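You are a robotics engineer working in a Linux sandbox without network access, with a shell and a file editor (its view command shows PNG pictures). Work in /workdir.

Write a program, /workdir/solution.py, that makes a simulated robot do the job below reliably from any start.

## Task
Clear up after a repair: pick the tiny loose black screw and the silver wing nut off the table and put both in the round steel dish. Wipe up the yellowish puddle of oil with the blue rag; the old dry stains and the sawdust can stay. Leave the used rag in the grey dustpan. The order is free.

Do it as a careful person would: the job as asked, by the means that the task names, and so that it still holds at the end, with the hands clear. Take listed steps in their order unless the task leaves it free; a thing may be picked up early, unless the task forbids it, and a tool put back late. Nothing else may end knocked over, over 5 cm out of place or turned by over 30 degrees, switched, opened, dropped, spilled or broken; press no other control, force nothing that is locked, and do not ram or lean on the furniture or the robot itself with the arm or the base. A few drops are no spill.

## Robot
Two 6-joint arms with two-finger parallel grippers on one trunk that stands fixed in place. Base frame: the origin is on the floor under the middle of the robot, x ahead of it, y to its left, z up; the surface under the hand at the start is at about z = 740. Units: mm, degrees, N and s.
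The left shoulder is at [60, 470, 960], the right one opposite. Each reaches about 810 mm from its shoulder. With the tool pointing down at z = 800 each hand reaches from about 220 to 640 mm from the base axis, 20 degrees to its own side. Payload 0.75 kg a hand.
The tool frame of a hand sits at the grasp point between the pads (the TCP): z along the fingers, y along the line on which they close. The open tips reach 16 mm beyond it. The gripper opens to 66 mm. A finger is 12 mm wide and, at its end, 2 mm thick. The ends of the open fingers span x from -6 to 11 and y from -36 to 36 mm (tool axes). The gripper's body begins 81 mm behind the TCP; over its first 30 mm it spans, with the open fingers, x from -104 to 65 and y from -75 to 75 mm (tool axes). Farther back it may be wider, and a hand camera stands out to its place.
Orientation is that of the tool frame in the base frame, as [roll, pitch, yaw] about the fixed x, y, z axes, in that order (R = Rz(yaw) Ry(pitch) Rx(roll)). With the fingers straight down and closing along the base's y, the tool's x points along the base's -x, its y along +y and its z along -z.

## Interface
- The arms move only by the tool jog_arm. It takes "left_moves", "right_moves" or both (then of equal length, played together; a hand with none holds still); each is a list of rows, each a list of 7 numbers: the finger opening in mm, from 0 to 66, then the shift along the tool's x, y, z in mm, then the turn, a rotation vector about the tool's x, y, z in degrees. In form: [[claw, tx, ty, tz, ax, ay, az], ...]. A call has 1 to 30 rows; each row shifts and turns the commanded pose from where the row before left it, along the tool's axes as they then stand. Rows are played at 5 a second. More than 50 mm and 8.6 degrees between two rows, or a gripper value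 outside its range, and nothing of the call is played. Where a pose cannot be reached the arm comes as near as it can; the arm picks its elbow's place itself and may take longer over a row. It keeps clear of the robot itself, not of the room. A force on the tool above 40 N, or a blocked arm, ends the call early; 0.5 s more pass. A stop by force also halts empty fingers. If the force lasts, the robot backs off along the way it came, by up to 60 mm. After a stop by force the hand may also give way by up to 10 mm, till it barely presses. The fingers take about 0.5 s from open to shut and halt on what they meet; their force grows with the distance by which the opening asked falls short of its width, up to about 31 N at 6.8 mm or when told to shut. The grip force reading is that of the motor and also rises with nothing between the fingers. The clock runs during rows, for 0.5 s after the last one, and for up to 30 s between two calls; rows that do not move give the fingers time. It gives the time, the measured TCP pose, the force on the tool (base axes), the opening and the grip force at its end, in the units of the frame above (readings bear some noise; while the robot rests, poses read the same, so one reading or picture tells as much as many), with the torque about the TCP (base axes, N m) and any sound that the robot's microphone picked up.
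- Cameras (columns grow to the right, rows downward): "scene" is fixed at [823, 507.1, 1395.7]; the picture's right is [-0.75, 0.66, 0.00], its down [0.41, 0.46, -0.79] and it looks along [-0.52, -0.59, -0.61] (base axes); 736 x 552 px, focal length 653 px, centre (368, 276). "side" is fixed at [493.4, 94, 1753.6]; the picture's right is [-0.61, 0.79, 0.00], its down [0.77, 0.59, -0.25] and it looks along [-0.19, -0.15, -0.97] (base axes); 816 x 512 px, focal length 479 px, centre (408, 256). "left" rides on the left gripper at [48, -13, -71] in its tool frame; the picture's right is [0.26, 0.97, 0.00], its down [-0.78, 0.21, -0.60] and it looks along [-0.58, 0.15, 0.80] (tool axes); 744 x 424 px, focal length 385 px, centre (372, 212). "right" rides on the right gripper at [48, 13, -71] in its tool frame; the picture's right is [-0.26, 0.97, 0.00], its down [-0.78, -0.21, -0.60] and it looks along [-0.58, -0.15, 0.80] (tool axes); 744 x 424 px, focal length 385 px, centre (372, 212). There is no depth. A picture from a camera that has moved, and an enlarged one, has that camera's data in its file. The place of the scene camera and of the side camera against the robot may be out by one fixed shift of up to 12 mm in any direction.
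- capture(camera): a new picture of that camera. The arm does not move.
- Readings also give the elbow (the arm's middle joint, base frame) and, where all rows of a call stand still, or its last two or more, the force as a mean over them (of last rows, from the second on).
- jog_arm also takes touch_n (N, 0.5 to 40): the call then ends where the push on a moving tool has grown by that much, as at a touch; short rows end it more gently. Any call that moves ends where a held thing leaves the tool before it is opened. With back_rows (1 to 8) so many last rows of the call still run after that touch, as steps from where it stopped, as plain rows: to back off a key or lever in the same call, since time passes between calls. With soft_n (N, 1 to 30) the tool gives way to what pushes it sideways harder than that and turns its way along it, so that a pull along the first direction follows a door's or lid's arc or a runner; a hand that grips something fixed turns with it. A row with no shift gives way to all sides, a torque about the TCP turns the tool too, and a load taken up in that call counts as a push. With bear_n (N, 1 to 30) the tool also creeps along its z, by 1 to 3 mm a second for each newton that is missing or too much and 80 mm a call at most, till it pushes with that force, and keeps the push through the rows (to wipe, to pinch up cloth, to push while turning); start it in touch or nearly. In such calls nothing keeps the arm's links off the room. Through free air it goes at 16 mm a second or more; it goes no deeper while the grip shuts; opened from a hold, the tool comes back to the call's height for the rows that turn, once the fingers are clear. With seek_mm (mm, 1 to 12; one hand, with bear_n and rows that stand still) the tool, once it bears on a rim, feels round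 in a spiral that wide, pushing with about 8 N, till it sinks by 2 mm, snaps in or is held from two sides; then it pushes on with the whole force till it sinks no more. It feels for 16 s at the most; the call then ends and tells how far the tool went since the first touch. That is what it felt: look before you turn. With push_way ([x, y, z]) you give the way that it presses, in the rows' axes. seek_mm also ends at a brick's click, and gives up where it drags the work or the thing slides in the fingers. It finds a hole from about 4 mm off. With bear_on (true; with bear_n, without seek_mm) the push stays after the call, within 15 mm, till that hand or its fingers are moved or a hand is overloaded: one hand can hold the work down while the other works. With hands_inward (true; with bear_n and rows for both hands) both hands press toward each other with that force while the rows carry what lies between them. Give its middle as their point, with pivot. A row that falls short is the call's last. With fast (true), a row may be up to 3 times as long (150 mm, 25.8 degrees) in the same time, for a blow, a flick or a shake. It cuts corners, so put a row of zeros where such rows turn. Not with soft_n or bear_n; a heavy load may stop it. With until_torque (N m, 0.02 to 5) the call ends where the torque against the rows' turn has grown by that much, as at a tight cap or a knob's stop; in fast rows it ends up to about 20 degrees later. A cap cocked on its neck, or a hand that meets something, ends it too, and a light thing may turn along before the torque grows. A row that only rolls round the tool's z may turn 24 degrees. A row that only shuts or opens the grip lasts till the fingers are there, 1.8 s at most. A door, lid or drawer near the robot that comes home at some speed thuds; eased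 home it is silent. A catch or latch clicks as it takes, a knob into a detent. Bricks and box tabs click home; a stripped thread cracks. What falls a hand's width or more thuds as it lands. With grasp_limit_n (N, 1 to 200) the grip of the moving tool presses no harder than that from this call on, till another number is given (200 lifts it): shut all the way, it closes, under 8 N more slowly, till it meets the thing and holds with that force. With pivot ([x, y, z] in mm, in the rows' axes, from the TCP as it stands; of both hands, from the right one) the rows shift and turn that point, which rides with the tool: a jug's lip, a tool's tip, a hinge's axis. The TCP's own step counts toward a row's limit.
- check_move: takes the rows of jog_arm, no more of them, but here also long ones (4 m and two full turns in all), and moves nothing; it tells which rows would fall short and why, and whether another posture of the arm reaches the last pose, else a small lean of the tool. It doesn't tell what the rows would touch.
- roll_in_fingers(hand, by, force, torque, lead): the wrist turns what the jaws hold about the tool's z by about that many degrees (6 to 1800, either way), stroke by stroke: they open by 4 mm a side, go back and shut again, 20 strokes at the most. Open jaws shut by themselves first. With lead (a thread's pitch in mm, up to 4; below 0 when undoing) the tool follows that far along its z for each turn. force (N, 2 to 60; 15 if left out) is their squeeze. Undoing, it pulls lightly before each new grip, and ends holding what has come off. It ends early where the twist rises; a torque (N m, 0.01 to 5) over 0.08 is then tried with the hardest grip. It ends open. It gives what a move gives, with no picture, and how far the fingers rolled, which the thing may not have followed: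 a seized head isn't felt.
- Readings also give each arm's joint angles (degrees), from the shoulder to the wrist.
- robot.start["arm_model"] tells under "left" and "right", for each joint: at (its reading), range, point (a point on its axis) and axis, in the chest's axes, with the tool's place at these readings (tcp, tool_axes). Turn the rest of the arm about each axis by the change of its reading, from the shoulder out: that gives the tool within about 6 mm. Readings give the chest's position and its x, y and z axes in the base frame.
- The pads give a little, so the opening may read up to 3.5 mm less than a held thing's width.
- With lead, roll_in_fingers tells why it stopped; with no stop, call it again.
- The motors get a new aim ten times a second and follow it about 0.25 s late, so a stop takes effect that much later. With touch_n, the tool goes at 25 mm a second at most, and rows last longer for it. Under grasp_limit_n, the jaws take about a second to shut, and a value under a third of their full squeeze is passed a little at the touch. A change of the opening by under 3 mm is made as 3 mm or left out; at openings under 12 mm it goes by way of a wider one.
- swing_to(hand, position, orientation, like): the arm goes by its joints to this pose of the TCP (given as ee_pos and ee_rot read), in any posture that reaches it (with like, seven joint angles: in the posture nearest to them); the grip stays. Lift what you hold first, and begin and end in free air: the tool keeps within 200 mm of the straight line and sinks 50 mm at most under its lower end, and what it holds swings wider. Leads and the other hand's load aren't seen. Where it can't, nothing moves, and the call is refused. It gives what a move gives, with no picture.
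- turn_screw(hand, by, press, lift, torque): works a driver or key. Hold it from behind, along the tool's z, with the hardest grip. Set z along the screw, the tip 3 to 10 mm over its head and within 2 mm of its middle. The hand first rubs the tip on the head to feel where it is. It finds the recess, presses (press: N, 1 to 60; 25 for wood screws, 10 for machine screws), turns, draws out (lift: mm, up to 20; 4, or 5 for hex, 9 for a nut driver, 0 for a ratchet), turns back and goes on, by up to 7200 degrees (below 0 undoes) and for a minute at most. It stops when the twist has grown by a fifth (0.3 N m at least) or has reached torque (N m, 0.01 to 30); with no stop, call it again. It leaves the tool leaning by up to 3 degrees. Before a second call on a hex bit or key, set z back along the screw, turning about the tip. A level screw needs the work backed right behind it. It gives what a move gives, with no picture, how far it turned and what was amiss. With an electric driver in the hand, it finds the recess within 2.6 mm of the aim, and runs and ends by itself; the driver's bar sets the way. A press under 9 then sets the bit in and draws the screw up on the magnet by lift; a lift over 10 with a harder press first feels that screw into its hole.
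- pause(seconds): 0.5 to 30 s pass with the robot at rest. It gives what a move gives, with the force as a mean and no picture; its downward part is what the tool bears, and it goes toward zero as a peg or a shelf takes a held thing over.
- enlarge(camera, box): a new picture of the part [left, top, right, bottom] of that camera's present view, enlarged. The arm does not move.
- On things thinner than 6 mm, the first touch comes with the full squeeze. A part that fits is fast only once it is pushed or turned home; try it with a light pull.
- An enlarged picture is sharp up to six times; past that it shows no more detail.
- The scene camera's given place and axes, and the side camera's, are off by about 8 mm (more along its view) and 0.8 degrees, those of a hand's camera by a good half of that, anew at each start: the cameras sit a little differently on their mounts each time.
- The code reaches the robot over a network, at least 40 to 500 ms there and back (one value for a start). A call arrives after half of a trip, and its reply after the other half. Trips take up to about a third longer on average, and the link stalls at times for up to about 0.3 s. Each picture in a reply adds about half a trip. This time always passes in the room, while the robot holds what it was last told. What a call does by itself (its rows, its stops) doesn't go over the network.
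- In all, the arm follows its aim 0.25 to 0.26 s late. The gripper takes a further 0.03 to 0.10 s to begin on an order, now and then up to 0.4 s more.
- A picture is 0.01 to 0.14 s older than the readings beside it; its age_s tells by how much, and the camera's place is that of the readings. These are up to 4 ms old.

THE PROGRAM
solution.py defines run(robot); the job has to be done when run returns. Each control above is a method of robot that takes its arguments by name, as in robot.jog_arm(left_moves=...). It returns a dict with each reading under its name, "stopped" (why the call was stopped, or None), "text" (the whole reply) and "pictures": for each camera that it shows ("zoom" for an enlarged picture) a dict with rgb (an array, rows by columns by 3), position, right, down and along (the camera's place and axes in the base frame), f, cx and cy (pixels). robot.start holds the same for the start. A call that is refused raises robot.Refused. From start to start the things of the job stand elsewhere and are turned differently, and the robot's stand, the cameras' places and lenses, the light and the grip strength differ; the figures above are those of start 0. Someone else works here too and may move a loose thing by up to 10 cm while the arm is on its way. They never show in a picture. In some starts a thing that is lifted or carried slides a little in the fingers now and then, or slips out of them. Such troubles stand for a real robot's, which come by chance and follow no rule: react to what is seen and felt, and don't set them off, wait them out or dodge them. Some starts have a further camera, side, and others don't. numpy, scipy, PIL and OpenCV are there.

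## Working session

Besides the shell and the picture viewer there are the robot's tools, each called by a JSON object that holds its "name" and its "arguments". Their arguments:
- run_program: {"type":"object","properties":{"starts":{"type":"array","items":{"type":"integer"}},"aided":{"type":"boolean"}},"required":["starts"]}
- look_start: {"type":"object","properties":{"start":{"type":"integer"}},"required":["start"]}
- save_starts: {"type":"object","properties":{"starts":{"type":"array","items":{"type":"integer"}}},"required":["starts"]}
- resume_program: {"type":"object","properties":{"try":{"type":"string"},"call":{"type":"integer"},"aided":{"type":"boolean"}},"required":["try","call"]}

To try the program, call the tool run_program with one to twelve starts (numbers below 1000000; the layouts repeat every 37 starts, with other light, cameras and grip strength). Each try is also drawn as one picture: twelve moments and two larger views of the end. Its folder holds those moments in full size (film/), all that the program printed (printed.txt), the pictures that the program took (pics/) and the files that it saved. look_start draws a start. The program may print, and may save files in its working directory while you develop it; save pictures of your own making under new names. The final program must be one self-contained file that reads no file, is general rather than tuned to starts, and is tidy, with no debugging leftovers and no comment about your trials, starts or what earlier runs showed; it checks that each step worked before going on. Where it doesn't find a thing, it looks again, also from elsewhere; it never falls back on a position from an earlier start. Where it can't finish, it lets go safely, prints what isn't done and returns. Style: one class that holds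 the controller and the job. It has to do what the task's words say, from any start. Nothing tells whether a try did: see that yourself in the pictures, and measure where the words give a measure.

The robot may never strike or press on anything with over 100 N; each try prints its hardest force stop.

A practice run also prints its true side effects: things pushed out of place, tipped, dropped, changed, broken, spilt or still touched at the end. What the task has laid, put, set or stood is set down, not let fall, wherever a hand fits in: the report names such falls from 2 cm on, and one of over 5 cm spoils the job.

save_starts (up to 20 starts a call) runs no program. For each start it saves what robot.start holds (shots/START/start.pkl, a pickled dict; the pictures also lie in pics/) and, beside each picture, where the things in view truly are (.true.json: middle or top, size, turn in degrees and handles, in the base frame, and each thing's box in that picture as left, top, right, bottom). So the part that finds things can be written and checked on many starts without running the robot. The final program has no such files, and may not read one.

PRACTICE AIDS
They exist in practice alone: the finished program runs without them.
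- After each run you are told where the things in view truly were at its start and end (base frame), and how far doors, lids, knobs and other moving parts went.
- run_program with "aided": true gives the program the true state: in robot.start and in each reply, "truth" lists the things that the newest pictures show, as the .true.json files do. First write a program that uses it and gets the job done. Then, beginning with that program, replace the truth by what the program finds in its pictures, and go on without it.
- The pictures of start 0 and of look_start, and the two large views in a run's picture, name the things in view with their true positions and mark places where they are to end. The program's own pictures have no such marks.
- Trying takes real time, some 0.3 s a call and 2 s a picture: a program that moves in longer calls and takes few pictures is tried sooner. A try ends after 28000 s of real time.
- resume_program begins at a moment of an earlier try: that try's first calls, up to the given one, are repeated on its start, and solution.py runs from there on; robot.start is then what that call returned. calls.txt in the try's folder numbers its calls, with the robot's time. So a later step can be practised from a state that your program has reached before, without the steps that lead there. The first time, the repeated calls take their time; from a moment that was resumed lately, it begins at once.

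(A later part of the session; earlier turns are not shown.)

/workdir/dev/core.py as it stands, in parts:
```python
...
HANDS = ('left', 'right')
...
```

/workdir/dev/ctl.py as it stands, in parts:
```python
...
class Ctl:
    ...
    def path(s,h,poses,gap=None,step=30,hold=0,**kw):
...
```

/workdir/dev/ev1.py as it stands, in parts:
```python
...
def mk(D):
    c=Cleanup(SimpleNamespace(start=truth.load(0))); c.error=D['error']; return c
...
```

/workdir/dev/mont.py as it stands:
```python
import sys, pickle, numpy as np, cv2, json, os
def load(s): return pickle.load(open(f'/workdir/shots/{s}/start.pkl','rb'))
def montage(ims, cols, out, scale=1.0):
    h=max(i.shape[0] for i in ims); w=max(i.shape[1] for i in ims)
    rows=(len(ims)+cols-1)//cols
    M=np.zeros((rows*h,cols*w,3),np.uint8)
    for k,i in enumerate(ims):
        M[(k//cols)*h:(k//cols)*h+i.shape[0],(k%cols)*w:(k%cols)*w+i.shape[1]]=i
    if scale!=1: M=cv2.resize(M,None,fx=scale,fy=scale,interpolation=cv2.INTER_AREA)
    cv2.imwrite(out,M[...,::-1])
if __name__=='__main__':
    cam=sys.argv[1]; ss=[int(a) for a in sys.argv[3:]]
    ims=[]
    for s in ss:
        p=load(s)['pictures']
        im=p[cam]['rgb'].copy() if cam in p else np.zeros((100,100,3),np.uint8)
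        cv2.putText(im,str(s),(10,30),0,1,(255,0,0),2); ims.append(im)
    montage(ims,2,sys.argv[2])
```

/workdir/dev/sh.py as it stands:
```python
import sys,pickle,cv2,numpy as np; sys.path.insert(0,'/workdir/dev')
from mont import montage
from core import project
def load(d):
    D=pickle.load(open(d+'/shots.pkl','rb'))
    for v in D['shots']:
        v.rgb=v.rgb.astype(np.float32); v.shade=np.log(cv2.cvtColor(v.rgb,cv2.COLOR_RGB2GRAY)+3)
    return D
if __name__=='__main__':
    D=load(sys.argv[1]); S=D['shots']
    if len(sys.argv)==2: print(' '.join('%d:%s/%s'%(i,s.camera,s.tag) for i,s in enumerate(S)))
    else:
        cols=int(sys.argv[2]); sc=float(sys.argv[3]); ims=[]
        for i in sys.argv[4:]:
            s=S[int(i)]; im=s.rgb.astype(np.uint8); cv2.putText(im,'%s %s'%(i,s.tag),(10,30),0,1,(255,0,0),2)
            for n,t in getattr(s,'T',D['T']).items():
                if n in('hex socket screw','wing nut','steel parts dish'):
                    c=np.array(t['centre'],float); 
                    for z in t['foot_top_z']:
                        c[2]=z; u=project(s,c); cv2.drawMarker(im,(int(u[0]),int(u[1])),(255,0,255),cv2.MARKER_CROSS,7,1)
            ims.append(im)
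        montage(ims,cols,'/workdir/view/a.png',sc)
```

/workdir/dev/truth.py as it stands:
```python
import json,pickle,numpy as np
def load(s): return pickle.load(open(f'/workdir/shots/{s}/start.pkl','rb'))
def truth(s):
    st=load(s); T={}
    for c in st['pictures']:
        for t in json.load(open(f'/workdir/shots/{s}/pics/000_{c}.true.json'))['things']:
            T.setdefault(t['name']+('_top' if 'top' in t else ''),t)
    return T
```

```bash
cd /workdir; export OMP_NUM_THREADS=1 OPENBLAS_NUM_THREADS=1; cut -c1-170 runs/014_start14/log.txt | sed -n '/put_in_dish .*screw/,$p' | grep -v "fit dish" | head -24;  cut -c1-170 runs/014_start4/log.txt | grep "screw" | tail -8;  python dev/sh.py runs/014_start14 4 0.5 51 52 53 54
```

```text
136.0 > put_in_dish ['right', 'screw']
140.3 right -> [463. -79. 810.] err [ 1.9  3.9 12.2] lean 1 F [14.0, 14.8, 0.5] gap 7.2 FAILED
141.6 right -> [463. -79. 810.] err [-1.2 -2.1 -0.5] lean 0 F [4.3, 4.7, 6.2] gap 7.2 
144.0 right -> [463. -79. 781.] err [-1.5 -2.9 -3.9] lean 1 F [-17.8, -16.1, 4.4] gap 7.2 
145.8 right -> [463. -79. 771.] err [ 0.5 -0.6  3.3] lean 0 F [-14.2, -16.8, 8.6] gap 7.2 
147.1 right grip 24 -> 24.0/0.1 [463.3 -79.2 772.7]
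147.1 > let_go ['right', 'screw']
148.6 right -> [463. -79. 818.] err [-0.9 -0.4 -3.1] lean 0 F [-2.2, -1.0, -7.8] gap 24.0 
156.0 > find ['screw']
   ex 51sc 0.26 r2 [-1. 12.] | 52si 0.62 r0 [1. 1.] | 53le 0.49 r2 [  5. -10.] | 54ri 0.37 r2 [ 4. 10.] | confirm screw [463. -80. 754.] False
   fit screw v55.. n4 -> [465. -79. 754.] yaw 0 rest 0 score 0.49 next [0.29, 0.32, 0.27] | err [1. 1.]
   ex 59sc 0.18 r2 [-3.  1.] | 60si 0.60 r0 [1. 1.] | 61le 0.28 r2 [ 3. -5.] | 62ri 0.34 r2 [4. 9.] | confirm screw [465. -79. 754.] False
   ex 63sc 0.26 r2 [61. -9.] | 64si 0.30 r2 [59. -6.] | 65le 0.26 r2 [ 54. -16.] | 66ri 0.14 r2 [55. -4.] | confirm screw [524. -89. 754.] False
   ex 67sc 0.32 r2 [-30. -99.] | 68si 0.13 r2 [ -35. -100.] | 69le 0.05 r2 [-35. -88.] | 70ri 0.31 r2 [-40. -96.] | confirm screw [ 428. -177.  754.] False
   ex 71sc 0.13 r2 [ 61. -40.] | 72si 0.22 r0 [ 63. -36.] | 73le 0.24 r2 [ 60. -41.] | 74ri 0.26 r2 [ 73. -34.] | confirm screw [ 529. -120.  740.] False
170.8 > tour []
   fit screw v75.. n14 -> [ 648. -141.  740.] yaw 195 rest 2 score 0.37 next [0.31, 0.3, 0.35] | err [184. -61.]
   ex 89sc 0.18 r2 [180. -65.] | 90si 0.29 r2 [183. -60.] | 91le 0.33 r2 [182. -55.] | 92ri 0.23 r2 [176. -68.] | confirm screw [ 648. -141.  740.] False
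   ex 93sc 0.21 r2 [198. -23.] | 94si 0.24 r2 [192. -19.] | 95le 0.27 r2 [191. -24.] | 96ri 0.26 r2 [192. -30.] | confirm screw [ 655. -105.  740.] False
   ex 97sc 0.20 r2 [194. -14.] | 98si 0.23 r2 [196.  -9.] | 99le 0.15 r2 [194.  -7.] | 100ri 0.25 r2 [197.  -9.] | confirm screw [660. -90. 740.] False
   ex 101sc 0.21 r2 [ 94. 218.] | 102si 0.26 r2 [ 96. 220.] | 103le 0.25 r2 [ 92. 225.] | 104ri 0.18 r2 [ 86. 222.] | confirm screw [558. 144. 740.] False
222.8 > tour []
   fit screw v105.. n10 -> [463. -79. 754.] yaw 0 rest 0 score 0.59 next [0.36, 0.33, 0.24] | err [-1.  1.]
   ex 115sc 0.20 r2 [-3.  2.] | 116si 0.60 r0 [1. 1.] | 117le 0.27 r2 [ 3. -5.] | 118ri 0.38 r2 [ 4. 10.] | confirm screw [463. -79. 754.] False
506.5 > pick_part ['left', 'screw']
513.4 > let_go ['left', 'screw']
523.9 > find ['screw']
   ex 199sc 0.58 r2 [-11.   3.] | 200si 0.62 r0 [-4. -0.] | 201le 0.52 r2 [ -2. -11.] | 202ri 0.62 r2 [-2.  8.] | confirm screw [ 395. -135.  740.] True
527.3 > pick_part ['left', 'screw']
534.0 > let_go ['left', 'screw']
544.5 > find ['screw']
   ex 207sc 0.57 r2 [-12.   3.] | 208si 0.62 r0 [-4. -0.] | 209le 0.55 r2 [ -2. -11.] | 210ri 0.62 r2 [-2.  7.] | confirm screw [ 395. -135.  740.] True
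```

View /workdir/view/a.png

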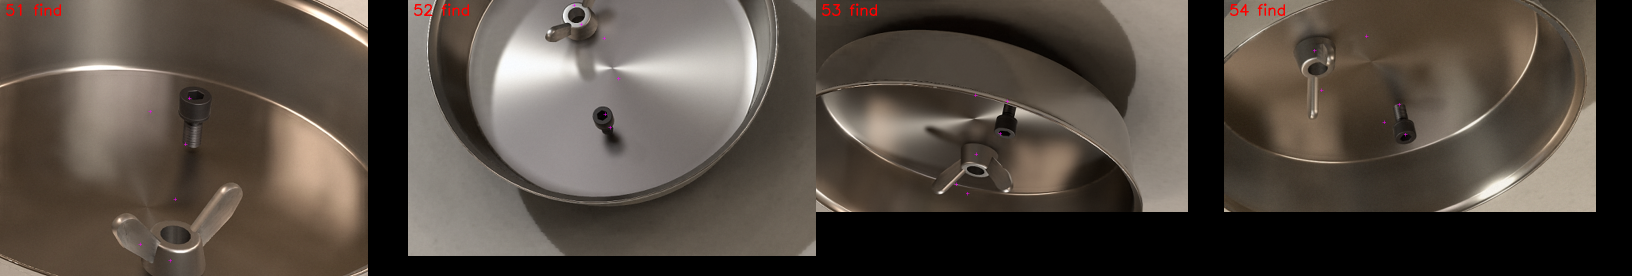

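```bash
cd /workdir; export OMP_NUM_THREADS=1 OPENBLAS_NUM_THREADS=1; python - <<'E'
import sys,time,pickle; sys.path.insert(0,'dev')
from ev1 import *
D=pickle.load(open('runs/014_start14/shots.pkl','rb')); c=mk(D)
for v in D['shots'][115:135]:
    if v.camera in HANDS: print(v.id,v.camera,v.tag,v.joints,v.read[0])
for h in HANDS: print(c.chain[h].axes, c.chain[h].zero)
E
cut -c1-170 runs/014_start14/log.txt | sed -n '/ex 115sc/,$p' | head -30; cat runs/008*/log.txt 2>/dev/null | head -5; grep -n "check_move" dev/t_plank.py; ls runs/007_start2 runs/006_start2
```

```text
117 left tour [ -24.7  -20.4  113.    32.    92.4 -100.2] [ 317.7  472.4 1079.3]
118 right tour [-18.4 -24.4 113.6  23.   88.8 -89.3] [ 309.5 -470.4 1078.2]
121 left tour [ -14.1  -13.3  103.7   18.3  100.9 -123.2] [ 317.7  471.3 1077.6]
122 right tour [ -19.5  -12.6  106.8   25.8  103.1 -122.2] [ 308.4 -467.8 1072.2]
124 left tour [ -30.1  -23.3  118.1   39.6   90.2 -101.2] [ 315.5  471.3 1080.5]
125 right tour [ -8.2 -30.8 117.1  10.8  78.3 -42.2] [ 312.6 -469.  1078.3]
128 right tour [ -27.5  -13.4  111.9   36.5  102.6 -119.3] [ 307.8 -468.  1072.9]
131 left let_go [  8.9 -19.8 106.6  -9.5  93.2 -76.6] [ 316.   463.6 1082.2]
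132 right let_go [ -27.5  -13.2  111.4   36.5  102.8 -119.3] [ 308.9 -468.5 1074.1]
[[ 0.   0.  -1. ]
 [ 0.8  0.6  0. ]
 [ 0.8  0.6  0. ]
 [-0.6  0.8  0.1]
 [ 0.8  0.6 -0. ]
 [ 0.  -0.   1. ]] [54.1 27.7 68.4  0.1 84.8 54. ]
[[ 0.   0.   1. ]
 [-0.5  0.9  0. ]
 [-0.5  0.9  0. ]
 [ 0.9  0.5 -0.2]
 [-0.5  0.9  0. ]
 [-0.  -0.  -1. ]] [ 28.7   2.1 100.1   0.1  78.5  28.6]
   ex 115sc 0.20 r2 [-3.  2.] | 116si 0.60 r0 [1. 1.] | 117le 0.27 r2 [ 3. -5.] | 118ri 0.38 r2 [ 4. 10.] | confirm screw [463. -79. 754.] False
   ex 119sc 0.08 r2 [-283.  185.] | 120si 0.25 r2 [-287.  178.] | 121le 0.13 r2 [-285.  176.] | 122ri 0.23 r2 [-286.  180.] | confirm screw [178. 102. 740.] False
   ex 123si 0.09 r2 [ 149. -209.] | 124le 0.02 r2 [ 152. -209.] | 125ri 0.29 r2 [ 153. -213.] | confirm screw [ 612. -289.  740.] False
   ex 126sc 0.06 r2 [-173.  561.] | 127si 0.13 r0 [-172.  571.] | 128ri 0.02 r2 [-171.  559.] | confirm screw [294. 486. 744.] False
279.2 > pick_rag []
   !! jog_arm stopped in row 29 (left hand): the force on the tool passed its limit at 40 N (the readings are from after the stop); the commanded pose is now the measured
288.0 left -> [584. 237. 818.] err [ -4.4 263.3 113.1] lean 27 F [-12.8, -2.3, -6.0] gap 50.0 FAILED
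288.0 > let_go ['left', 'rag']
   fit dustpan v129.. n4 -> [318. 406. 740.] yaw 266 rest 0 score 0.43 next [] | err [-2.  2.]
294.2 > find ['rag']
   rag v133.. (array([587., 233., 750.]), 23328, 0.0) [597. 237. 751.]
   oil v137.. (1170, array([320.,  -1., 740.]))
304.8 > pick_rag []
310.9 left -> [588. 232. 818.] err [-0.9  0.3  2.6] lean 0 F [4.2, -1.8, 4.3] gap 50.0 
312.4 left -> [588. 232. 783.] err [-2.   0.1 -1.7] lean 0 F [-3.4, 0.1, 5.7] gap 50.0 
   rag v141.. (array([589., 235., 750.]), 24885, 0.0) [597. 237. 751.]
316.4 left -> [588. 232. 758.] err [ 1.6 -0.3  3. ] lean 1 F [-24.4, 12.2, 10.4] gap 50.0 
322.3 left grip 0 -> 2.4/9.9 [591.5 230.8 760.9]
324.6 left -> [588. 232. 858.] err [-0.9  1.4  3.2] lean 0 F [-1.5, 0.8, -8.9] gap 2.4 
324.6 > wipe ['left']
333.3 left -> [320.  -1. 771.] err [ 0.7 -1.6  3.7] lean 3 F [1.1, -3.9, 4.6] gap 2.4 
356.9 left -> [357. -31. 753.] err [ 2.3 -1.3  6.6] lean 4 F [-13.6, 26.7, 8.6] gap 2.4 
   oil v145.. (0, '')
363.3 > put_in_dustpan ['left']
   fit dustpan v148.. n3 -> [318. 406. 740.] yaw 266 rest 0 score 0.43 next [] | err [-2.  2.]
375.1 left -> [318. 406. 774.] err [ 5.6 -1.4  0.1] lean 1 F [3.8, -0.8, 7.0] gap 2.4 
377.4 left grip 50 -> 49.6/0.1 [323.4 404.5 773.9]
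377.4 > let_go ['left', 'rag']
378.9 left -> [323. 405. 819.] err [ 1.7 -1.  -4. ] lean 0 F [-1.1, -1.0, -11.4] gap 49.6 
   fit dustpan v151.. n4 -> [318. 406. 740.] yaw 266 rest 0 score 0.40 next [] | err [-2.  2.]
14:            return robot.check_move(right_moves=np.array(rows,float).tolist())['text']
runs/006_start2:
calls.txt
film
film.png
pics
printed.txt
shots.pkl
solution.py

runs/007_start2:
calls.txt
film
film.png
log.txt
pics
printed.txt
shots.pkl
solution.py
```

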